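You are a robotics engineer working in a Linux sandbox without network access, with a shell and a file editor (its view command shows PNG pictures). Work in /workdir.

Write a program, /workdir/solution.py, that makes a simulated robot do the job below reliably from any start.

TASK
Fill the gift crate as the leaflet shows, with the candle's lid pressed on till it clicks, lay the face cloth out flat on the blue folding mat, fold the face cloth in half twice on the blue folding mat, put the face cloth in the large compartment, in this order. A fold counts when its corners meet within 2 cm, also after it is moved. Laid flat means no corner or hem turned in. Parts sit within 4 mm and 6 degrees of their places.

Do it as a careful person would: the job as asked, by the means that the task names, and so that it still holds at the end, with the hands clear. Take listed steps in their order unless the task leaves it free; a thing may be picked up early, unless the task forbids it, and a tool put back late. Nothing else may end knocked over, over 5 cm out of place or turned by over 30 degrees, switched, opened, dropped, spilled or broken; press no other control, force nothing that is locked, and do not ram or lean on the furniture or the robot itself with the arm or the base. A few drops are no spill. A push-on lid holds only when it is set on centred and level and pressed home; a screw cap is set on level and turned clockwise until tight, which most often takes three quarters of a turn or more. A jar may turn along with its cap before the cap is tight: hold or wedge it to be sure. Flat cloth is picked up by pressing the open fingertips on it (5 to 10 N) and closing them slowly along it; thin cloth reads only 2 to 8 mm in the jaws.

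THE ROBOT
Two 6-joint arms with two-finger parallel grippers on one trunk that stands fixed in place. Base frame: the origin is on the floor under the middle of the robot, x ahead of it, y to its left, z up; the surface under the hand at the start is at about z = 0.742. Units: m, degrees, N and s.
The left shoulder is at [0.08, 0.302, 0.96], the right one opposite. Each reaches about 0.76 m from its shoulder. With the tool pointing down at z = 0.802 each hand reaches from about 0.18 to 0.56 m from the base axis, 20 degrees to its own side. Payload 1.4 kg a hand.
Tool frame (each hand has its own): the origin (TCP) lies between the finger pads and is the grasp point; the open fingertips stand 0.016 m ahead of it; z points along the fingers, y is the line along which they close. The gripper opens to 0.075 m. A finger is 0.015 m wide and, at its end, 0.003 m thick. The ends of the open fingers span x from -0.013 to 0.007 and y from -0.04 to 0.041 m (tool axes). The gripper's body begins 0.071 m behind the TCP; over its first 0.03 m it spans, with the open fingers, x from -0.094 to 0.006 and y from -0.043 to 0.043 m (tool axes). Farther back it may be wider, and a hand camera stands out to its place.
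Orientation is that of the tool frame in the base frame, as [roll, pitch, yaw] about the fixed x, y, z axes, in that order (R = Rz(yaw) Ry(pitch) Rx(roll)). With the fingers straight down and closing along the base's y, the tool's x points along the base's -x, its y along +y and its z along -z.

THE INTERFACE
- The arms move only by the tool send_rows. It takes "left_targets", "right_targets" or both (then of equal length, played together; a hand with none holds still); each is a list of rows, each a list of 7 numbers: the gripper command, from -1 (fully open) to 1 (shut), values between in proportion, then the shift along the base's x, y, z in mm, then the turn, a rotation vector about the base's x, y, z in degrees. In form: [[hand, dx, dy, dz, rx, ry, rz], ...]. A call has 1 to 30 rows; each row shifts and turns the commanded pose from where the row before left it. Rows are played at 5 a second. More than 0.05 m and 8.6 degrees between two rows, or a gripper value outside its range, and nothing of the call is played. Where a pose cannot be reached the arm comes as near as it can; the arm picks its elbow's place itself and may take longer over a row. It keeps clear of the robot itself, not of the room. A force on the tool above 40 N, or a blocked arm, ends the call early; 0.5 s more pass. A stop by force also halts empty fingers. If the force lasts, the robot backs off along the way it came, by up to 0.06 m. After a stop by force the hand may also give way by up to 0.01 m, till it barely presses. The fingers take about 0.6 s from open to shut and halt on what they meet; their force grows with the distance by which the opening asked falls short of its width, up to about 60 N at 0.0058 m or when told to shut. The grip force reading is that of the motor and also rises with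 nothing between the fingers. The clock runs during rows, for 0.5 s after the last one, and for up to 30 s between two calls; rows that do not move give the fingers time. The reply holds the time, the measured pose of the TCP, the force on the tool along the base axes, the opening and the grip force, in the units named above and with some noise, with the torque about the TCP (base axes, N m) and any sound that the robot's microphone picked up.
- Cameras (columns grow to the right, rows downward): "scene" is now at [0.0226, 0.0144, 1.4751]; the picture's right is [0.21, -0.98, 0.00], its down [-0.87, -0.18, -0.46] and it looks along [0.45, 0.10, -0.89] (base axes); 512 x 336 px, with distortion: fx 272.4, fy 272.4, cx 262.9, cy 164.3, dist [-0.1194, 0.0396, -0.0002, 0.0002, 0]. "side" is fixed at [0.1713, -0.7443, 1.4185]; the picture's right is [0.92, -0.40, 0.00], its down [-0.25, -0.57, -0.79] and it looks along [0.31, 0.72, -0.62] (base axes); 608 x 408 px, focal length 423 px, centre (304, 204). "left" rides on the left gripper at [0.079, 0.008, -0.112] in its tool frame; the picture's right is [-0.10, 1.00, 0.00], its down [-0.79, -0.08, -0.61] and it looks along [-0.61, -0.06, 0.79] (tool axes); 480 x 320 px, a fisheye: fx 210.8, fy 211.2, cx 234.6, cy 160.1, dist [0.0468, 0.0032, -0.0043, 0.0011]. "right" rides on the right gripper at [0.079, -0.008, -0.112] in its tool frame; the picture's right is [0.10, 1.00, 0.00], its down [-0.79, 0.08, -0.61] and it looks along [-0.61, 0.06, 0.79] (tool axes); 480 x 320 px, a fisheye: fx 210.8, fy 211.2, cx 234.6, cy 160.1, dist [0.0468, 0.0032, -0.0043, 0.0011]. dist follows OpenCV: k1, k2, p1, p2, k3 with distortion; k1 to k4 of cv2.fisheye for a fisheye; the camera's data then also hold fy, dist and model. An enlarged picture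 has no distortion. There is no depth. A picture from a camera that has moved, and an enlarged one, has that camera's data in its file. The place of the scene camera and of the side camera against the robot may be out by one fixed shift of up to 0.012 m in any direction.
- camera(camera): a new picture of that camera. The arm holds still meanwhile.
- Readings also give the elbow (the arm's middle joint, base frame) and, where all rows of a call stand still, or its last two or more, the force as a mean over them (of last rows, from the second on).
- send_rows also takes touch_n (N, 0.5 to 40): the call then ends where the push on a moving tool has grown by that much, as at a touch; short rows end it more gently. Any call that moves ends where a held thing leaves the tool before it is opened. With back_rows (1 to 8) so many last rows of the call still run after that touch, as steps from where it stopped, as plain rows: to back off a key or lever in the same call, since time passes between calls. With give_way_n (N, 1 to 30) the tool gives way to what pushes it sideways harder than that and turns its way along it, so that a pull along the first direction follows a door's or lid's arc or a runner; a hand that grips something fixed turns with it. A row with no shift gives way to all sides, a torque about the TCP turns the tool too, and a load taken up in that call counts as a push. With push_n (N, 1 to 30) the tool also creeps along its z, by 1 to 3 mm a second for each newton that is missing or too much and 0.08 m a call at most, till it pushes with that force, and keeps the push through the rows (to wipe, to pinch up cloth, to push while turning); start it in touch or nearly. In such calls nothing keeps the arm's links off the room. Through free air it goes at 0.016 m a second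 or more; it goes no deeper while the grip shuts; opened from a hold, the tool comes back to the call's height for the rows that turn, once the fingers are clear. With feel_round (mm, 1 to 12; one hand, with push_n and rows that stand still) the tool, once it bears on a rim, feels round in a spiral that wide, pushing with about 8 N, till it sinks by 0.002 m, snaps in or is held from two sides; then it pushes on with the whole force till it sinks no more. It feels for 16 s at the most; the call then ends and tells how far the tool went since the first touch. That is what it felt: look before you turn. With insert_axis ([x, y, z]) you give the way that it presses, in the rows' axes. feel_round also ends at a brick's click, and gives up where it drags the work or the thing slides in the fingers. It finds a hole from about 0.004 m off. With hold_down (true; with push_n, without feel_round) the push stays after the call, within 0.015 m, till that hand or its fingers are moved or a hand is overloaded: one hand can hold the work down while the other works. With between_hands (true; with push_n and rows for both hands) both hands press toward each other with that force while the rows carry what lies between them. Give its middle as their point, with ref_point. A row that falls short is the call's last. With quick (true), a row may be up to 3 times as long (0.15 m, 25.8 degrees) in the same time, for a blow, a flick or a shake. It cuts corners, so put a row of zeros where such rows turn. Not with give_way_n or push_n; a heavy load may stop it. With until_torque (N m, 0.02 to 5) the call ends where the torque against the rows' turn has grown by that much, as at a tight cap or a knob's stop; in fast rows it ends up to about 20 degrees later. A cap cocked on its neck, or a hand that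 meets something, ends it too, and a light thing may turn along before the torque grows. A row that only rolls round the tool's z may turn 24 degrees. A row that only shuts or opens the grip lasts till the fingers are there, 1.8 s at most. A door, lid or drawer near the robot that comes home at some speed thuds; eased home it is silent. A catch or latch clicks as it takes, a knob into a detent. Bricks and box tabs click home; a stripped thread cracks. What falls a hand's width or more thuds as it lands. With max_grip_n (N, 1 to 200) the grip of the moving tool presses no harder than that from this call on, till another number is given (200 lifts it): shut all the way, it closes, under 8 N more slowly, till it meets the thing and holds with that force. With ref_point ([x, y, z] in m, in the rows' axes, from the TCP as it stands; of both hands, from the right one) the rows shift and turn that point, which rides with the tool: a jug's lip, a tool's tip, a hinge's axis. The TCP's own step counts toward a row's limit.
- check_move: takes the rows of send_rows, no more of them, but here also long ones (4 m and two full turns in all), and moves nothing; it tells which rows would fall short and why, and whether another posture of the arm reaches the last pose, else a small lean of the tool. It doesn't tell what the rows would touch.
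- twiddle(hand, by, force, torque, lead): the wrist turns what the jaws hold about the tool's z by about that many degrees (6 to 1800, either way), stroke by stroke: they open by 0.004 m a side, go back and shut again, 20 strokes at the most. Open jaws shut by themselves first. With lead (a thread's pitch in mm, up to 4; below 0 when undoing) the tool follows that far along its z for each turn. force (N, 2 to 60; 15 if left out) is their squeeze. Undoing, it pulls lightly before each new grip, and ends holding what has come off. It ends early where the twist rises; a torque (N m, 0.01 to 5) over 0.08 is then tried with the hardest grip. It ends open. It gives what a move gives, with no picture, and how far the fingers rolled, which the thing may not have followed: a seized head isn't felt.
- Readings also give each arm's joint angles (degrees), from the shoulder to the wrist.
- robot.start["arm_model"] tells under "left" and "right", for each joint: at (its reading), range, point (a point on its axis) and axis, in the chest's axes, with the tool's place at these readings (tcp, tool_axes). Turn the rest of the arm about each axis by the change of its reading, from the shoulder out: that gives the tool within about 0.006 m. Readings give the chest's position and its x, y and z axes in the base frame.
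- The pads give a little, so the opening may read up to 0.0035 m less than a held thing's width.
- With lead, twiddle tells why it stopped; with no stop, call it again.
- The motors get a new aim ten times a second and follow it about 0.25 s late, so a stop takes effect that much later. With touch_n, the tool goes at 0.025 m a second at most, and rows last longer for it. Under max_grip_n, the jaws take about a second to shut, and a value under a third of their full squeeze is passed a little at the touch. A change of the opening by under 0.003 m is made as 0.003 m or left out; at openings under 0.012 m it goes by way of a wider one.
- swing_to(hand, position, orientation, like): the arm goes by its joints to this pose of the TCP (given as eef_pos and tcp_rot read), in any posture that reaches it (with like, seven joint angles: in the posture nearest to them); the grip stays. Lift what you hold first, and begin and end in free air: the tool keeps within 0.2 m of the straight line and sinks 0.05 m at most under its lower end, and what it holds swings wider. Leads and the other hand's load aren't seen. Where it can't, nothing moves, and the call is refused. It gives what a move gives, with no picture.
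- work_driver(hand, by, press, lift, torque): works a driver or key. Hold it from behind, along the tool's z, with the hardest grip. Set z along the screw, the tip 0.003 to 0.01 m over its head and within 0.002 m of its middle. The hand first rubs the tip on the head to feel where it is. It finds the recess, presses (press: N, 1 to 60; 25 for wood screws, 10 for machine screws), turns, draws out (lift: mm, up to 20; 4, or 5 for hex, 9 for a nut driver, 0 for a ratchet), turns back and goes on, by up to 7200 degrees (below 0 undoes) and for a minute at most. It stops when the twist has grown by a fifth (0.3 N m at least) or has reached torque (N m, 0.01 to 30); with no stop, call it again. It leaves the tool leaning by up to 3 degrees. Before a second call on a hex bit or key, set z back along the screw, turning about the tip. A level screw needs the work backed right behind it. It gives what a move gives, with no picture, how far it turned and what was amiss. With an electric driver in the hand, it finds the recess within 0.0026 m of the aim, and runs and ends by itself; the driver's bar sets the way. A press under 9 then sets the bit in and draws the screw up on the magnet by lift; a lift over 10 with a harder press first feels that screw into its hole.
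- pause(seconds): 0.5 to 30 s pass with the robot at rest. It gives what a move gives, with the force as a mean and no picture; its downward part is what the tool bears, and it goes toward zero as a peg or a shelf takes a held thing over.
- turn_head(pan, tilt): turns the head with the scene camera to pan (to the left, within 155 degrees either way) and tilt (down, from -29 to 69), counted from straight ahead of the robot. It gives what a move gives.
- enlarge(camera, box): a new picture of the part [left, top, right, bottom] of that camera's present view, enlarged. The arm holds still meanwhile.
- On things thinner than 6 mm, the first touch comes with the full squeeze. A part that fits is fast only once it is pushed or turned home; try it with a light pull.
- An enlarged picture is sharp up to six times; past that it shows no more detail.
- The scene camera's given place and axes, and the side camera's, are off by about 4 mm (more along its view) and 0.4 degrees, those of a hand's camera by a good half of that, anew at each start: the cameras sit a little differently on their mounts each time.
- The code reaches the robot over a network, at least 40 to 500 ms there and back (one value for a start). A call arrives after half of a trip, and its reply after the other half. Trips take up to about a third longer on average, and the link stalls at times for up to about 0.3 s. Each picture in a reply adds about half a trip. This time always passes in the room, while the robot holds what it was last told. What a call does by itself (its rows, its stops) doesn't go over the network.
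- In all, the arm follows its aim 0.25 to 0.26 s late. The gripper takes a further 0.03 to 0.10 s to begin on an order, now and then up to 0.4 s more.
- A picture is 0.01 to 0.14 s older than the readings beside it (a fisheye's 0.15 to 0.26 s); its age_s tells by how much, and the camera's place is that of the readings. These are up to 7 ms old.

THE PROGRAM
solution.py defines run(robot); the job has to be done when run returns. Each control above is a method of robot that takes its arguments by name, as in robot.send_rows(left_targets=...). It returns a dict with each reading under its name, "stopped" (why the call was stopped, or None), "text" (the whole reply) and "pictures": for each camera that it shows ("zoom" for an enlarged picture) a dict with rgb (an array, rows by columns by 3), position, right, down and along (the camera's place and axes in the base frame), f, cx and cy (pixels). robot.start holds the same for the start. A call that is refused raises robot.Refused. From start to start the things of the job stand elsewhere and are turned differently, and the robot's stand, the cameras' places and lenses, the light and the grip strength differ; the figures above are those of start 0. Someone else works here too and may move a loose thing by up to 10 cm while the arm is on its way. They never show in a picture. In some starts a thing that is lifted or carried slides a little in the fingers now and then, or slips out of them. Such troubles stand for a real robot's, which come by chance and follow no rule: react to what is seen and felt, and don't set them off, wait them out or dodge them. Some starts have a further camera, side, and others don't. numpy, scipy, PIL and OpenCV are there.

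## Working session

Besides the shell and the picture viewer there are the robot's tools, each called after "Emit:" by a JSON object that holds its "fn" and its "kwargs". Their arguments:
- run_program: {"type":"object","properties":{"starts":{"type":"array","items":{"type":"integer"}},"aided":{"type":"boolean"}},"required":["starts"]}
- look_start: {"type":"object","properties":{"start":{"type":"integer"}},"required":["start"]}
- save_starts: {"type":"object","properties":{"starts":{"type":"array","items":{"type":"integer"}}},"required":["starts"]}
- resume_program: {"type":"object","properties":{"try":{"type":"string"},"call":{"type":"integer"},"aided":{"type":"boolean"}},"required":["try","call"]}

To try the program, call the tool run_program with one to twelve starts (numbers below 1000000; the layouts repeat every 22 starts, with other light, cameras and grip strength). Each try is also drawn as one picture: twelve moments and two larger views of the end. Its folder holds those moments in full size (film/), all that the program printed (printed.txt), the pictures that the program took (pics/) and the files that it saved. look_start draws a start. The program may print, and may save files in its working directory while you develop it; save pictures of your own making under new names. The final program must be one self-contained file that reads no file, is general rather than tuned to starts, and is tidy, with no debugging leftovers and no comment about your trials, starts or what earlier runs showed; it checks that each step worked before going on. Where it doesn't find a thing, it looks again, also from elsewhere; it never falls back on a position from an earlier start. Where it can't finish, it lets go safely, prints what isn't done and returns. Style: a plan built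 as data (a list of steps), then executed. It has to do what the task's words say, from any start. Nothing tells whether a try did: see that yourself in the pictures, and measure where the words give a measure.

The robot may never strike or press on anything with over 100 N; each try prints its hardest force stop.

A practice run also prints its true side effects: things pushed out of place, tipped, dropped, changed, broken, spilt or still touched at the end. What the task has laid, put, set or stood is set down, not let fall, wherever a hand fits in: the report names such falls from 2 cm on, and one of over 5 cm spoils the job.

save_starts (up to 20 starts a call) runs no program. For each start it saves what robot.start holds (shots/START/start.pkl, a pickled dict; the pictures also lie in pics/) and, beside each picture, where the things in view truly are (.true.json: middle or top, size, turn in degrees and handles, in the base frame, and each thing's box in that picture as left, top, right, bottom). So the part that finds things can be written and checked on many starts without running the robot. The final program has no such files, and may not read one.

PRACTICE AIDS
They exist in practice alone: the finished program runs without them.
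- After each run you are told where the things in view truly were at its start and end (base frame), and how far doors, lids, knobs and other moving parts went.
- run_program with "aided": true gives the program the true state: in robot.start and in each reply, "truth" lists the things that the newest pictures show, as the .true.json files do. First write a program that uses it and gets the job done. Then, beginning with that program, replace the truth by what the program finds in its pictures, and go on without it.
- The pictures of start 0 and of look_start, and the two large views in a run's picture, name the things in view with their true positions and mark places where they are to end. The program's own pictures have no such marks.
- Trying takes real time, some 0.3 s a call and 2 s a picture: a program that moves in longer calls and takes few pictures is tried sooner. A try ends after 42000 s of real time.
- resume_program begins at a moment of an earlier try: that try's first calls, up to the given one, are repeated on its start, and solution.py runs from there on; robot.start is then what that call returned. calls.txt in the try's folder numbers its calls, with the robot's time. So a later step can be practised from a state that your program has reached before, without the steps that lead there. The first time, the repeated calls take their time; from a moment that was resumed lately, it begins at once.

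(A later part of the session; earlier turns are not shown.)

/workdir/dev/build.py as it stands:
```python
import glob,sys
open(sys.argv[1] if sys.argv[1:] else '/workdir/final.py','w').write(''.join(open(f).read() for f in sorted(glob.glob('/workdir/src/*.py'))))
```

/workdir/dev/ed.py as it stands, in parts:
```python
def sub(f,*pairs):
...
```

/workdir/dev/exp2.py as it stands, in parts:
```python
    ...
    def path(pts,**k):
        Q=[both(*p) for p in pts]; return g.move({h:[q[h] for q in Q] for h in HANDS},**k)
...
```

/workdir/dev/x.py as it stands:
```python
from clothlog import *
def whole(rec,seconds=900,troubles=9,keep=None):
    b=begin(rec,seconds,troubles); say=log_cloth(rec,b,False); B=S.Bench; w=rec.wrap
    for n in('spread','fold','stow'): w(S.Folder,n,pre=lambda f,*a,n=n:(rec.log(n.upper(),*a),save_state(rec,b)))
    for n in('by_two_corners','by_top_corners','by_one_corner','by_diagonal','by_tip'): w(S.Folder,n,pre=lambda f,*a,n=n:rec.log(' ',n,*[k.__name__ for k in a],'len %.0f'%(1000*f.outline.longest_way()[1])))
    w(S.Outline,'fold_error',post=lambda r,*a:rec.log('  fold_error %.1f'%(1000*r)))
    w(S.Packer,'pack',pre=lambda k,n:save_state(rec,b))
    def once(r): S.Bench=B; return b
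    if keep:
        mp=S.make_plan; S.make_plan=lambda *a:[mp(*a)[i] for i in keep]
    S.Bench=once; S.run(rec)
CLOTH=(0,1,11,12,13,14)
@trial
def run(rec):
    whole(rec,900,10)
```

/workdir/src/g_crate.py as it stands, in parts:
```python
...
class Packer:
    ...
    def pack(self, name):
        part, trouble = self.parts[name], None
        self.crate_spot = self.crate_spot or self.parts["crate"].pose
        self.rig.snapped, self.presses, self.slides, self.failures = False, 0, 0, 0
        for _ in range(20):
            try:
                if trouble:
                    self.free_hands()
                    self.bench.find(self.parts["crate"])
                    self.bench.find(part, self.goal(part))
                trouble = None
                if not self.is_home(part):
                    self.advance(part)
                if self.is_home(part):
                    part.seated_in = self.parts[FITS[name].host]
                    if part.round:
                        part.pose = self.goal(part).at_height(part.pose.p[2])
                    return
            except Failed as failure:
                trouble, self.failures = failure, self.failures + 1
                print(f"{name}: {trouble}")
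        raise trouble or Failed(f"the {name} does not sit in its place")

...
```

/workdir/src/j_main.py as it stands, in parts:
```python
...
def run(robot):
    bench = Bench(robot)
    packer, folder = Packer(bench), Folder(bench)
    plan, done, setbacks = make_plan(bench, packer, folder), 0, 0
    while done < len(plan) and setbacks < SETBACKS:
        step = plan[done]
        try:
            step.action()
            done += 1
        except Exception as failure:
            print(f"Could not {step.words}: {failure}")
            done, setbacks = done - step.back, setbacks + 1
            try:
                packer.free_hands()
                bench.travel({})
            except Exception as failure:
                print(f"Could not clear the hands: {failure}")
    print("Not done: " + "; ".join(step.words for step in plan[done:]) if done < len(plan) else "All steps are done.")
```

```bash
cd /workdir; python3 - <<'E'
import sys; sys.path.insert(0,'dev')
from ed import sub
sub('src/j_main.py','''        except Failed as failure:
            print(f"Could not {step.words}: {failure}")''','''        except Exception as failure:
            print(f"Could not {step.words}: {failure}")''','''            except Failed as failure:
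                print(f"Could not clear''','''            except Exception as failure:
                print(f"Could not clear''')
E
cat src/f_bench.py src/g_crate.py
```

```text
# ---------------------------------------------------------------- the workplace

PARKED = {hand: Pose((0.26, 0.50 * SIDE[hand], 0.95), attitude(0, 10)) for hand in HANDS}
HEAD_TILT = 54
SURE, LIKELY = 0.68, 0.5

# hand poses for calibration: offset from the mat's middle (y toward the hand's side), inward heading, tilt
CALIBRATION = (((-0.02, 0.16, 0.14), 40, 10), ((0.06, 0.16, 0.12), 0, 25), ((0.11, 0.16, 0.12), 35, 35),
               ((0.0, 0.15, 0.12), 95, 15), ((-0.07, 0.15, 0.12), 40, 25))


class Bench:
    """Knows what stands where on the table, and takes the hands about among it."""

    def __init__(self, robot):
        self.rig = Rig(robot)
        self.arms = self.rig.arms
        self.parts = make_parts()
        self.fixtures = {"trunk": Part("trunk", "", [box((0, 160), 420, (700, 970))], pose=Pose()),
                         "holder": Part("holder", "", [box(45, 25, (0, 17))]),
                         "leaflet": Part("leaflet", "white", [box(3, 210, (0, 300))]),
                         "heap": Part("heap", "cloth", [cylinder(90, (0, 35)), cylinder(60, (0, 55))])}
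        self.mat = None

    def things(self, *but):
        return [thing for thing in (*self.parts.values(), *self.fixtures.values())
                if thing.pose is not None and thing not in but]

    def find_mat(self):
        """Finds the mat and fixes the head camera's seat by its grid. Returns points of bare table."""
        rig = self.rig
        rig.move(PARKED)
        table = CHART[100:350:10, 80:620:10].reshape(-1, 3) + TABLE_Z * UP
        for pan in (0, 15, -15):
            whole = rig.turn_head(pan, HEAD_TILT)
            rig.balance("scene", whole, table)
            rough = rough_mat(whole)
            if rough is None:
                continue
            view = rig.look("scene", rough([(x, y, 0) for x in (-0.18, 0.18) for y in (-0.19, 0.19)]))
            camera = locate_camera(view, rough, 0.015, 1.5)
            if camera is not None:
                seen = view.reported @ camera.inv() @ rough
                self.mat = level(view.on_plane(view.project(seen.p), MAT_Z), seen.yaw)
                rig.head_seat = view.reported.inv() @ self.mat @ rough.inv() @ camera
                self.note_fixtures(rig.place_camera("scene", whole))
                return table[whole.lookup(shrink(whole.mask("table"), 5), whole.project(table))]
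        raise Failed("the folding mat is not to be seen")

    def note_fixtures(self, view):
        foot = leaflet_foot(view, self.mat)
        self.fixtures["leaflet"].pose = foot and foot @ Pose(R=about(EY, 15))
        cloth = CHART[largest_blob(shrink(chart_of(view, view.mask("cloth"), TABLE_Z + 0.02), 5))]
        self.fixtures["heap"].pose = level(at_height(cloth.mean(0), TABLE_Z)) if len(cloth) else None

    def calibrate(self):
        """Ties the head camera and both arms to the mat's grid."""
        table = self.find_mat()
        for index, (offset, heading, tilt) in enumerate(CALIBRATION * 2):
            poses = {}
            for hand, arm in self.arms.items():
                pose = Pose(self.mat(np.multiply(offset, (1, SIDE[hand], 1 + index // 5 * 0.3))),
                            attitude(-heading * SIDE[hand], tilt))
                nearer = stack([pose.shifted(-0.01 * step * EX) for step in range(20)])
                poses[hand] = nearer[np.argmax(arm.margin(nearer) > 5)]
            self.rig.move(poses, ease=4)
            for hand, arm in self.arms.items():
                view = self.rig.look(hand)
                if index == 0:
                    self.rig.balance(hand, view, table)
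                camera = locate_camera(view, self.mat)
                if camera is not None:
                    arm.learn(camera)
            if index >= 4 and all(len(arm.sightings) >= 4 for arm in self.arms.values()):
                return
        raise Failed("the hand cameras can't make out the mat's grid")

    def travel(self, targets, widths=None, ease=0):
        """Takes the hands over everything to their targets; a hand with no target is parked."""
        paths = {}
        for hand, arm in self.arms.items():
            target = targets.get(hand, PARKED[hand])
            if hand in targets or norm(target.p - arm.aim.p) > 0.01:
                paths[hand] = plan_way(arm, target, self.things(arm.load))
        stopped = paths and self.rig.move(paths, ease=ease, widths=widths)
        if stopped:
            raise Failed(f"a hand was stopped on its way: {stopped}")

    def hover(self, arm, pose, width=None):
        """Takes the hand to the pose and lets it come to rest there."""
        self.travel({arm.hand: pose}, {arm.hand: arm.width if width is None else width}, ease=4)
        self.rig.come_to_rest(arm)

    def settle(self, part, pose):
        """Notes the part's pose; what is seated in it goes along."""
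        for other in self.parts.values():
            if other.seated_in is part:
                self.settle(other, pose @ part.pose.inv() @ other.pose)
        part.pose = pose

    def close_look(self, part, poses, leeway=None):
        """The best sighting of the part near one of the poses in an enlarged picture from the head."""
        view = self.rig.look("scene", poses[0](part.hull), 0.035)
        leeway = doubt(5, 1, 0, 4 * part.shows_yaw(poses[0])) if leeway is None else leeway
        return best_of(track(view, part, pose, leeway, self.things()) for pose in poses)

    def accept(self, part, sighting, least=LIKELY):
        """Notes where the part is if the sighting is good enough; returns whether it is."""
        good = sighting is not None and sighting.quality > least
        if good:
            self.settle(part, sighting.pose)
        return good

    def tiles(self, x=0.12):
        return [self.rig.look("scene", self.mat([(x, y + 0.2, 0), (x, y - 0.2, 0), (x + 0.24, y, 0.03), (x - 0.27, y, 0)]))
                for y in (0.38, 0, -0.38)]

    def outlooks(self):
        """Sets of pictures of the table: from the head, from the head turned to each side, and from the hands."""
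        self.travel({})
        yield self.tiles()
        yield self.tiles(0.36 - self.mat.p[0]) + [self.rig.look("scene")]
        for hand, side in SIDE.items():
            self.travel({hand: Pose((0.36, 0.05 * side, 0.95), attitude(0, 20))})
            self.rig.turn_head(35 * side, HEAD_TILT)
            views = [self.rig.look("scene", (x, 0.58 * side, TABLE_Z), 0.16) for x in (0.35, 0.65)]
            self.rig.turn_head(0, HEAD_TILT)
            yield views
        for heading in (-25, 25):
            self.travel({hand: Pose((0.5, 0.3 * side, 0.93), attitude(heading * side, 10)) for hand, side in SIDE.items()})
            views = [self.rig.look(hand) for hand in HANDS]
            self.travel({})
            yield views

    def find(self, part, *guesses):
        """Looks for the part where it was, then at the guesses and all over the table, any way up."""
        self.travel({})
        best = part.pose and self.close_look(part, [part.pose])
        if self.accept(part, best, SURE):
            return
        best = best_of([best] + [self.close_look(part, [pose]) for pose in guesses])
        for views in self.outlooks():
            rough = filter(None, (spot(view, part, self.things(), upright=part.name == "crate") for view in views))
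            best = best_of([best] + [self.close_look(part, half_turns(part, s.pose, False)) for s in rough if s.quality > 0.4])
            if self.accept(part, best, 0.6):
                return
        if not self.accept(part, best):
            raise Failed(f"the {part.name} is not to be seen")

    def survey(self):
        """Brings the poses of the crate and the loose parts up to date, as far as they show from the head."""
        self.travel({})
        views = self.tiles()
        loose = [part for part in self.parts.values() if not part.seated_in]
        # a part that stands behind another shows more surely once the other is known
        for _ in range(2):
            loose = [part for part in loose
                     if not self.accept(part, best_of(spot(view, part, self.things(), upright=True) for view in views), SURE)]
        for part in loose:
            if part.pose is None:
                self.find(part)
        divider = self.parts["divider"]
        if not divider.seated_in:
            self.fixtures["holder"].pose = divider.pose.at_height(TABLE_Z)


# ---------------------------------------------------------------- filling the crate

@dataclass
class Fit:
    """Where a part belongs in its host's frame, how deep its seat is, how the hand may be tilted, the way in,
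    and the force in newtons that presses it home.

    Each point of the way says how far the part's low edge is ahead of the side of the mouth and how deep in it,
    in millimetres, and the part's slant and yaw in degrees. The low edge dips in short of that side and is pushed
    against it, which the soft wrist allows; then the part is brought level.
    """
    host: str
    place: Pose
    depth: float
    tilts: tuple
    way: tuple
    force: float = 8


FITS = {
    "divider": Fit("crate", level((0.066, 0, CRATE_FLOOR), 90), 0.040, (-20, 30),
                   ((-2, 6, 5, 0), (6, 7, 5, 0), (6, 9, 1.5, 0), (6, 10, -1, 0),
                    (6, 11, -1.5, 1.2), (6, 12, -2, -1.2), (3, 15, -1, 0))),
    "insert": Fit("crate", level((0.1022, 0, CRATE_FLOOR), -90), 0.040, (0, 45),
                  ((-4, 6, 5, 0), (4, 7, 5, 0), (4, 9, 1.5, 0), (3, 13, -1, 0))),
    "lid": Fit("candle", Pose((0, 0, 0.0365)), 0.0075, (15, 35), ((-3, 3.5, -12, 0), (1, 4.5, -12, 0), (2, 4.5, -4, 0), (1, 5.5, 0, 0)), 28),
    **{name: Fit("insert", Pose((x / 1000, 0, 0.012)), 0.014, (30, 40),
                 ((-0.15 * radius, 3.5, 18, 0), (2, 5.5, 18, 0), (3, 5.5, 18, 0), (3, 8, 0, 0)), 28 if name == "candle" else 8)
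       for name, (x, radius) in HOLES.items()}}

GRIP_FORCE = 40
CRATE_LEEWAY = 0.043


class Packer:
    """Puts the parts in their places. The right hand seats them; what it can't take as it lies goes by way of the mat."""

    def __init__(self, bench):
        self.bench, self.rig, self.parts = bench, bench.rig, bench.parts
        self.presses = self.slides = self.failures = 0
        self.crate_spot = self.carry = None

    def pack(self, name):
        part, trouble = self.parts[name], None
        self.crate_spot = self.crate_spot or self.parts["crate"].pose
        self.rig.snapped, self.presses, self.slides, self.failures = False, 0, 0, 0
        for _ in range(20):
            try:
                if trouble:
                    self.free_hands()
                    self.bench.find(self.parts["crate"])
                    self.bench.find(part, self.goal(part))
                trouble = None
                if not self.is_home(part):
                    self.advance(part)
                if self.is_home(part):
                    part.seated_in = self.parts[FITS[name].host]
                    if part.round:
                        part.pose = self.goal(part).at_height(part.pose.p[2])
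                    return
            except Failed as failure:
                trouble, self.failures = failure, self.failures + 1
                print(f"{name}: {trouble}")
        raise trouble or Failed(f"the {name} does not sit in its place")

    def goal(self, part):
        fit = FITS[part.name]
        return self.parts[fit.host].pose @ fit.place

    def entering(self, part, goal, onward, ahead, dip, slant, yaw=0):
        """The part's pose at a point of its way into the goal."""
        fit = FITS[part.name]
        turn = about(UP, yaw) @ about(np.cross(UP, onward), slant)
        edge = onward * part.half[0] * np.sign(fit.way[0][2])
        return Pose(goal.p + (fit.depth - dip / 1000) * UP + ahead / 1000 * onward + edge - turn @ edge, turn @ goal.R)

    def entries(self, part, goal):
        """The part's poses right over the goal, ready to enter it with one or the other end first."""
        ways = [self.parts["crate"].pose.R[:, 0]] * 2 if part.round else [goal.R[:, 0], -goal.R[:, 0]]
        return stack([self.entering(part, goal, onward, 0, -10, FITS[part.name].way[0][2]) for onward in ways])

    def is_home(self, part):
        off, top = self.goal(part).inv() @ part.pose, 2 * part.middle
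        if part.name == "lid":
            return self.rig.snapped and norm(off.p) < 0.009
        turn = 0 if part.round else abs(wrap(off.yaw, 180 if part.name == "divider" else 360))
        return norm(off(top) - top) < 0.0045 and abs(off.p[2]) < 0.0035 and max(off.lean, turn) < 4

    def stages(self, part):
        """Poses on a free spot of the mat that both hands reach well."""
        mat, things = self.bench.mat, self.bench.things(part)
        spots = mat([(x, y, 0) for x in np.arange(-0.11, 0.1, 0.02) for y in np.arange(-0.1, 0.1, 0.02)])
        room = np.min([thing.distance(spots + 0.01 * UP) for thing in things], 0)
        spot = spots[np.argmin(norm(spots[:, :2] - (0.37, 0)) - 3 * np.minimum(room, 0.11))]
        poses = [level(spot, yaw) for yaw in ([0] if part.round else range(0, 360, 60))]
        if part.round and part.pose.lean > 45:
            poses += [part.resting(spot, pose.R) for pose in resting_poses(part, True)[::4]]
        return poses

    def advance(self, part):
        """Takes the part one stretch toward its place, or first slides what is out of reach nearer."""
        bench, fit, crate = self.bench, FITS[part.name], self.parts["crate"]
        off = self.goal(part).inv() @ part.pose
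        # the candle sits so tight that pulling it out again would take the insert along
        if part.round and norm(off.p[:2]) < 0.005 and off.p[2] < 0.7 * fit.depth and (self.presses < 2 or part.name == "candle"):
            self.press(part)
            return
        planner = Planner(part, bench.arms, bench.things(part), self.failures)
        if self.slide(crate, partial(self.cost_with_crate_at, part)) or self.slide(part, planner.cost_to_take):
            return
        goal = self.goal(part)
        carry = self.carry = planner.carry(goal, self.entries(part, goal), fit.tilts, self.stages(part))
        if carry is None:
            self.drag(part)
            return
        self.pick(part, carry)
        self.presses = self.failures = 0
        if carry.final:
            self.seat(carry.arm, self.parts[fit.host].pose.inv() @ carry.place)
        else:
            self.set_down(carry.arm, carry.place)

    def cost_with_crate_at(self, part, pose):
        """How hard it is to seat the part with the crate at this pose. At full stretch a hand presses outward as well as down."""
        crate, arm = self.parts["crate"], self.bench.arms["right"]
        moved, candle = pose.p - self.crate_spot.p, pose @ FITS["insert"].place @ FITS["candle"].place
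        if norm(moved) > CRATE_LEEWAY and pose is not crate.pose:
            return np.inf
        cost = pose.angle_to(crate.pose) / 3 + 200 * max(0, moved[1]) + 300 * max(0, norm((candle.p - arm.chain.base)[:2]) - 0.535)
        if part.name == "divider":
            goal = pose @ FITS[part.name].place
            cost += Planner(part, self.bench.arms, []).rate("right", goal, self.entries(part, goal))[0].min()
        return cost

    def approach(self, arm, part, grip, width):
        """Brings the hand over the grip and finds the part anew with the hand's own camera."""
        tool = part.pose @ grip
        centres, radii, _ = HAND_BALLS[arm.hand]
        rise = part.pose(part.hull)[:, 2].max() + 0.015 - (tool(centres)[:, 2] - radii).min()
        self.bench.hover(arm, tool.raised(max(rise, 0.03)), width)
        view = self.rig.look(arm.hand, part.pose(part.hull) if part.round else None, 0.02)
        leeway = doubt(4, 4 if part.round else 2, 0.3, 2 * part.shows_yaw(part.pose))
        if not self.bench.accept(part, track(view, part, part.pose, leeway, self.bench.things())):
            raise Failed(f"the {part.name} is no longer where it was")
        tool = part.pose @ grip
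        self.rig.guide(arm, [tool.raised(max(rise - 0.01, 0.02)), tool], ease=3)
        if norm(arm.pose.p - tool.p) > 0.007:
            raise Failed(f"the hand did not get to the {part.name}")

    def slide(self, part, cost_at):
        """Draws the part over the table with shut fingertips, if that brings it into easier reach."""
        mat = Part("mat", "mat", [box(*1000 * MAT_HALF, (-5, 0))], pose=self.bench.mat)
        plan = plan_slide(part, self.bench.arms, self.bench.things(part) + [mat], cost_at, 3 * max(0.3, 1 + self.slides - self.failures))
        if plan is None:
            return False
        self.slides += 1
        arm, tool, shift, end = plan
        self.approach(arm, part, part.pose.inv() @ tool, 0.0)
        tool, way, steps = arm.aim, unit(shift), np.arange(0.003, 0.03, 0.001)
        gaps = hand_clearance(arm, stack([tool.shifted((step - 0.003) * way) for step in steps]), 0, [part])[0]
        bearing_down = tool.raised(-HOOKS[part.name][2])
        drawn = bearing_down.shifted(shift + steps[np.argmax(gaps <= 0)] * way)
        self.rig.guide(arm, [bearing_down, drawn], 0.03 if part.round else 0.07, rows=2)
        short, eased = np.clip((drawn.p - arm.pose.p) @ way, 0, 0.015), drawn.shifted(-0.006 * way)
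        self.rig.guide(arm, [drawn.shifted(short * way)] * 2 + [eased, eased.at_height(tool.p[2] + 0.035)], 0.07, rows=2)
        start = part.pose
        self.bench.settle(part, end)
        self.bench.find(part, start)
        return True

    def drag(self, part):
        """Shuts the jaws on a fallen part, even askew, and drags it toward the free spot of the mat."""
        plan = part.round and plan_drag(part, self.bench.arms, self.bench.things(part), self.stages(part)[0].p)
        if not plan:
            raise Failed(f"there is no way to take the {part.name} as it lies")
        arm, width, tool, shift = plan
        self.approach(arm, part, part.pose.inv() @ tool, width)
        self.rig.grip({arm.hand: 0.0}, max_grip_n=GRIP_FORCE)
        self.rig.guide(arm, [arm.aim.raised(0.003), arm.aim.shifted(shift + 0.003 * UP)], 0.07, ease=2)
        self.rig.grip({arm.hand: width})
        self.rig.guide(arm, arm.aim.raised(0.05))
        self.bench.settle(part, part.pose.shifted(shift))
        self.bench.find(part)

    def pick(self, part, carry):
        arm, hold = carry.arm, carry.hold
        self.approach(arm, part, carry.grip, hold.width + hold.spare)
        self.rig.grip({arm.hand: 0.0}, max_grip_n=GRIP_FORCE)
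        if not max(hold.width - 0.008, 0.0015) < arm.opening < hold.width + 0.004:
            raise Failed(f"the jaws did not close on the {part.name}")
        # the jaws centre the part and turn it square to themselves
        slack = (part.pose @ carry.grip).twist_to(arm.pose) * (1, 0, 1, 0, 1, 0)
        arm.load, arm.held = part, carry.grip.nudged(slack).inv()

    def measure_load(self, arm, view, leeway, slack=0.8):
        """Finds how the load truly lies in the jaws. It can slide along the pads and turn about their normal."""
        part, axes = arm.load, arm.pose.R
        if arm.opening < 0.0015:
            raise Failed(f"the {part.name} has slipped out of the jaws")
        guess = arm.pose @ arm.held
        swing = np.r_[np.cross(axes[:, 1], guess(part.middle) - arm.pose.p), axes[:, 1]] * np.radians(1)
        freedoms = np.array([np.r_[axes[:, 0], 0, 0, 0] / 1000, np.r_[axes[:, 2], 0, 0, 0] / 1000, swing])
        slack = doubt(slack, slack, 0.6 * slack, 0 if part.round else slack)
        near, far = (track(view, part, guess, freedoms.T @ np.diag(np.square(sizes)) @ freedoms + slack, self.bench.things())
                     for sizes in (np.multiply(leeway, (1, 1, 1.5)), np.minimum(np.multiply(leeway, (3, 3, 9)), 9)))
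        sighting = far if far.quality > near.quality + 0.12 else near
        if sighting.quality > 0.4:
            arm.held = arm.pose.inv() @ sighting.pose
        part.pose = arm.pose @ arm.held

    def sight(self, arm, place, leeway, host=None):
        """Measures the load in the jaws, and the host under it. Returns whether the host is where it was."""
        part, things, found = arm.load, self.bench.things(), True
        hull = (arm.pose @ arm.held)(part.hull)
        around = place.p + np.array([(x, y, 0.012) for x in (-0.025, 0.025) for y in (-0.045, 0.045)])
        view = self.rig.look(arm.hand, np.r_[hull, around] if part.round else None, 0.01)
        edge_on = part.name == "divider"
        self.measure_load(arm, view, 0 if edge_on else leeway)
        if host:
            uncertainty = doubt(1.5 * leeway, 0.75 * leeway, 0.2, 0 if host.round else leeway / 2)
            sighting = track(view, host, host.pose, uncertainty, things)
            if sighting.quality < SURE:
                farther = track(view, host, host.pose, uncertainty + doubt(5, 0, 2 * host.round, 0), things)
                sighting = farther if farther.quality > max(sighting.quality, LIKELY) + 0.12 else sighting
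            found = sighting.quality > LIKELY
            if found:
                crate = self.parts["crate"]
                self.bench.settle(crate, crate.pose.shifted(sighting.pose.p - host.pose.p))
                self.bench.settle(host, sighting.pose)
        if edge_on:
            view = self.rig.look("scene", np.r_[hull, place(part.hull)], 0.04)
            if host and found:
                view.pose = host.pose @ track(view, host, host.pose, doubt(2, 0, 0, 0.5), things).pose.inv() @ view.pose
            self.measure_load(arm, view, max(leeway, 1.5), slack=0.3 if host else 1.5)
        return found

    def set_down(self, arm, place):
        self.bench.hover(arm, place.raised(0.02) @ arm.held.inv())
        self.sight(arm, place, 1.5)
        self.rig.guide(arm, [place.raised(height) @ arm.held.inv() for height in (0.012, -0.0005)], 0.05, ease=2)
        self.let_go(arm)

    def let_go(self, arm):
        """Opens the jaws as far as there is room, and rises clear of what they held."""
        part, tool = arm.load, arm.pose
        part.pose, arm.load = tool @ arm.held, None
        widths = np.minimum(arm.opening + np.array([0.016, 0.012, 0.009, 0.006]), FULL_OPENING)
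        things = self.bench.things() if part.holes else self.bench.things(part)
        room = hand_clearance(arm, stack([tool] * len(widths)), widths, things)[0]
        self.rig.grip({arm.hand: widths[np.argmax(np.minimum(room, 0.001))]})
        self.rig.guide(arm, tool.raised(part.pose(part.hull)[:, 2].max() + 0.01 - tool(TIP)[2]))

    def free_hands(self):
        """After a mishap: sets down what is still held, and lifts both hands clear."""
        self.rig.call("pause", seconds=0.5)
        for arm in self.bench.arms.values():
            if arm.load and arm.opening < 0.0015:
                arm.load.pose, arm.load = None, None
            if not arm.load and arm.width == 0:
                self.rig.grip({arm.hand: min(arm.opening + 0.012, FULL_OPENING)})
            if arm.pose.p[2] < 0.88:
                self.rig.move({arm.hand: arm.aim.raised(0.88 - arm.pose.p[2])}, 0.12)
            self.rig.take_bearings(arm)
        for arm in self.bench.arms.values():
            if arm.load:
                spot = self.stages(arm.load)[0].p
                places = stack([arm.load.resting(spot, about(UP, yaw) @ self.carry.place.R) for yaw in range(0, 360, 10)])
                costs = awkwardness(arm, places @ arm.held.inv(), arm.opening + 0.016, self.bench.things(arm.load), 0.02)
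                self.set_down(arm, places[costs.argmin()])

    def seat(self, arm, place):
        """Lines the load up by eye over its place in the host's frame, and works it in from a slant."""
        part, fit, rig = arm.load, FITS[arm.load.name], self.rig
        host, rear = self.parts[fit.host], self.parts["crate"].pose.R[:, 0]
        onward = rear if part.round else (host.pose @ place).R[:, 0] * (1 if arm.held.R[0, 0] > 0 else -1)
        back, _, slant, _ = fit.way[0]

        def tool(*point):
            return self.entering(part, host.pose @ place, onward, *point) @ arm.held.inv()

        def sunk():
            self.sight(arm, host.pose @ place, 1 if part.round else 2, None if host.round else host)
            off = (host.pose @ place).inv() @ part.pose
            high = off.p[2] + (0 if part.round else np.abs(off.R[2, :2]) @ part.half[:2])
            return (fit.depth - high) * (norm(off.p[:2]) < 0.008)

        self.bench.hover(arm, tool(back, -18, slant))
        if not self.sight(arm, host.pose @ place, 2, host):
            raise Failed(f"the {host.name} is no longer where it was")
        for attempt in range(6):
            last = stack([tool(0, 1000 * fit.depth - 3, 0)])
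            if arm.margin(last)[0] < 0.3 or np.min(hand_clearance(arm, last, arm.opening, self.bench.things(part))) < -0.0035:
                raise Failed(f"the {part.name} has shifted too far in the jaws")
            aside = 0.0004 * attempt * direction(137 * attempt)
            for _ in range(3):
                rig.guide(arm, tool(back, -5, slant).shifted(aside), 0.06, ease=3)
                rig.come_to_rest(arm)
                self.sight(arm, host.pose @ place, 0.7, host)
                if norm((part.pose.p - tool(back, -5, slant)(arm.held.p) - aside)[:2]) < 0.0015:
                    break
            rig.guide(arm, [tool(*point).shifted(aside) for point in fit.way], 0.04, rows=2, rest=1)
            if sunk() > (0.002 if host.round else 0.003):
                bias = (0.0005 * onward + 0.0012 * rear) * (not host.round)
                rig.guide(arm, tool(0, 1000 * fit.depth + 1.5, 0).shifted(bias), 0.05, ease=2)
                if sunk() > max(fit.depth - 0.006, 0.003):
                    break
            rig.guide(arm, arm.aim.raised(tool(0, -10, 0).p[2] - arm.aim.p[2]), 0.08, ease=2)
            self.sight(arm, host.pose @ place, 2, host)
        else:
            raise Failed(f"the {part.name} did not go in")
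        self.let_go(arm)
        if host.round:
            self.press(part)
        else:
            self.inspect(part)

    def press(self, part):
        """Presses on the part's top with shut fingertips, toward its high side."""
        arm = self.bench.arms["right"]
        top = part.pose(2 * part.middle) - 0.07 * at_height(part.pose.R[:, 2], 0)
        out = bearing(top - arm.chain.base)
        axes = [attitude(out, tilt, roll) for tilt in range(10, 41, 5) for roll in range(-90, 91, 30)]
        tools = stack([Pose(top - R @ TIP, R) for R in axes])
        things = self.bench.things(part, self.parts["candle"])
        tool = tools[np.argmin(awkwardness(arm, tools.raised(-0.008), 0, things, 0.03) + 20 * tools.R[:, 2, 2])]
        self.approach(arm, part, part.pose.inv() @ tool, 0.0)
        tool = arm.aim
        self.rig.play({arm.hand: []}, 12, push_n=FITS[part.name].force + min(2 * self.presses, 2), insert_axis=[0, 0, -1])
        self.presses += 1
        self.rig.move({arm.hand: arm.aim.at_height(tool.p[2] + 0.05)}, 0.1)
        self.rig.take_bearings(arm)
        self.inspect(part)

    def review(self, part):
        """Finds how the part and all that it sits in truly lie; returns whether the part shows."""
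        guesses, lean = [level(at_height(part.pose.p, TABLE_Z), part.pose.yaw)], 0
        if part.name in FITS:
            self.review(self.parts[FITS[part.name].host])
            goal = self.goal(part)
            guesses, lean = ([guesses[0].at_height(goal.p[2])], 0) if part.seated_in else ([goal, part.pose], 1.5)
        if part.round and part.seated_in:
            return True
        return self.bench.accept(part, self.bench.close_look(part, guesses, doubt(2.5, lean, lean, 0 if part.round else 1)))

    def inspect(self, part):
        self.bench.travel({})
        if not self.review(part):
            raise Failed(f"the {part.name} is not seen in its place")
```

```bash
cd /workdir; cp solution.py dev/stub.py; cat dev/stub.py; cat dev/rig.py
```

```text
import sys; sys.path.insert(0,'/workdir/dev')
from x import run
"""dev helpers: load src as one module, record calls, replay them"""
import os
for k in('OMP_NUM_THREADS','OPENBLAS_NUM_THREADS'): os.environ[k]='1'
import glob,sys,types,pickle,time,traceback,numpy as np,cv2
np.set_printoptions(precision=4,suppress=True,linewidth=200)
def load(src='/workdir/src'):
    m=types.ModuleType('sol'); sys.modules['sol']=m
    for f in sorted(glob.glob(src+'/*.py')): exec(compile(open(f).read(),f,'exec'),m.__dict__)
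    return m
def pack(r):
    r=dict(r); r['pictures']={k:{**p,'rgb':cv2.imencode('.png',p['rgb'],[cv2.IMWRITE_PNG_COMPRESSION,1])[1]} for k,p in r['pictures'].items()}; return r
def unpack(r):
    r=dict(r); r['pictures']={k:{**p,'rgb':cv2.imdecode(p['rgb'],1)} for k,p in r['pictures'].items()}; return r
class Rec:
    def __init__(s,robot):
        s.r=robot; s.start=robot.start; s.Refused=robot.Refused; s.n=0; s.clock=s.start.get('clock',0); s.truth={}
        s.f=open('calls.pkl','wb'); s.t=open('log.txt','w'); s.t0=time.time(); s._save('start',{},s.start)
    def _save(s,name,k,r):
        for t in r.get('truth',[]): s.truth[t['name']]=t
        pickle.dump((name,k,{**pack(r),'n':s.n}),s.f); s.f.flush()
    def log(s,*a): print(f'[{s.n} {s.clock:.0f}s]',*a,file=s.t,flush=True)
    def __getattr__(s,name):
        if name.startswith('__'): raise AttributeError(name)
        def f(**k):
            r=getattr(s.r,name)(**k); s.n+=1; s.clock=r.get('clock',s.clock); s._save(name,k,r)
            extra=[l for l in r['text'].split('\n') if not l.startswith(('left_','right_','clock','chest','head','left joints','right joints','taken','stops so far','stopped in')) and 'times; it' not in l]
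            if r['stopped'] or extra: s.log('  !',name,r['stopped'],extra)
            return r
        return f
def calls(d):
    f=open(d+'/calls.pkl','rb'); o=[]
    while True:
        try: o.append(pickle.load(f))
        except Exception: return o
def guarded(fn):
    def run(robot):
        rec=Rec(robot)
        try: fn(rec)
        except Exception: rec.log(traceback.format_exc()); print('EXC',traceback.format_exc()[-200:])
        rec.log('END wall %.0f cpu %.0f'%(time.time()-rec.t0,time.process_time()))
    return run

class Replay:
    """stands in for Rec, answering from a recording"""
    def __init__(s,d):
        s.C=calls(d); s.n=0; s.truth={}; s.start=s._get(); s.Refused=RuntimeError; s.clock=0
    def _get(s):
        r=unpack(s.C[s.n][2])
        for t in r.get('truth',[]): s.truth[t['name']]=t
        return r
    def log(s,*a): pass
    def __getattr__(s,name):
        if name.startswith('__'): raise AttributeError(name)
        def f(**k):
            s.n+=1; assert s.C[s.n][0]==name,(s.n,name,s.C[s.n][0]); return s._get()
        return f
def checkpoint(rec,g,extra,name=None):
    r=g.robot; g.robot=None
    pickle.dump((g,extra,rec.truth,rec.n),open(name or 'state_%d.pkl'%rec.n,'wb')); g.robot=r; rec.log('CHECKPOINT',rec.n)
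def restore(rec):
    """finds the checkpoint whose readings match robot.start"""
    best=None
    for f in glob.glob('/workdir/runs/*/state_*.pkl'):
        d=os.path.dirname(f); n=int(f.split('_')[-1][:-4])
        try: t=[float(l.split()[1]) for l in open(d+'/calls.txt') if l.split()[0]==str(n)][0]
        except Exception: continue
        if d.split('start')[-1]!=os.getcwd().split('start')[-1]: continue
        e=abs(t-rec.start['clock'])
        if best is None or e<best[0]: best=(e,f)
    g,extra,truth,n=pickle.load(open(best[1],'rb')); g.robot=rec; rec.n=n; rec.truth={**truth,**rec.truth}; rec.log('restored',best)
    return g,extra
```

```bash
cd /workdir; cp -r src src_032; python3 dev/build.py solution.py; python3 -c "import solution; print('ok')"; python3 -m pyflakes solution.py 2>&1 | head; wc solution.py; head -40 solution.py
```

```text
ok
python3.13: No module named pyflakes
  2492  15222 125171 solution.py
"""Packs the bath gift crate as its leaflet shows, then spreads, folds and stows the face cloth.

The grid of the folding mat is the common frame: the head camera and both arms are calibrated
against it, and all poses below are in that frame (close to the base frame), in metres.
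"""
from dataclasses import dataclass, replace
from functools import cache, partial
from itertools import product

import cv2
import numpy as np
from scipy import ndimage
from scipy.spatial import cKDTree

cv2.setNumThreads(1)

HANDS = ("left", "right")
SIDE = {"left": 1.0, "right": -1.0}
EX, EY, UP = np.eye(3)


class Failed(Exception):
    """A step did not work."""


# ---------------------------------------------------------------- poses

def rotation(vector):
    return cv2.Rodrigues(np.asarray(vector, float))[0]


def rotvec(matrix):
    return cv2.Rodrigues(np.ascontiguousarray(matrix))[0].ravel()


def about(axis, degrees):
    return rotation(np.radians(degrees) * np.asarray(axis, float))


def norm(vector):
```

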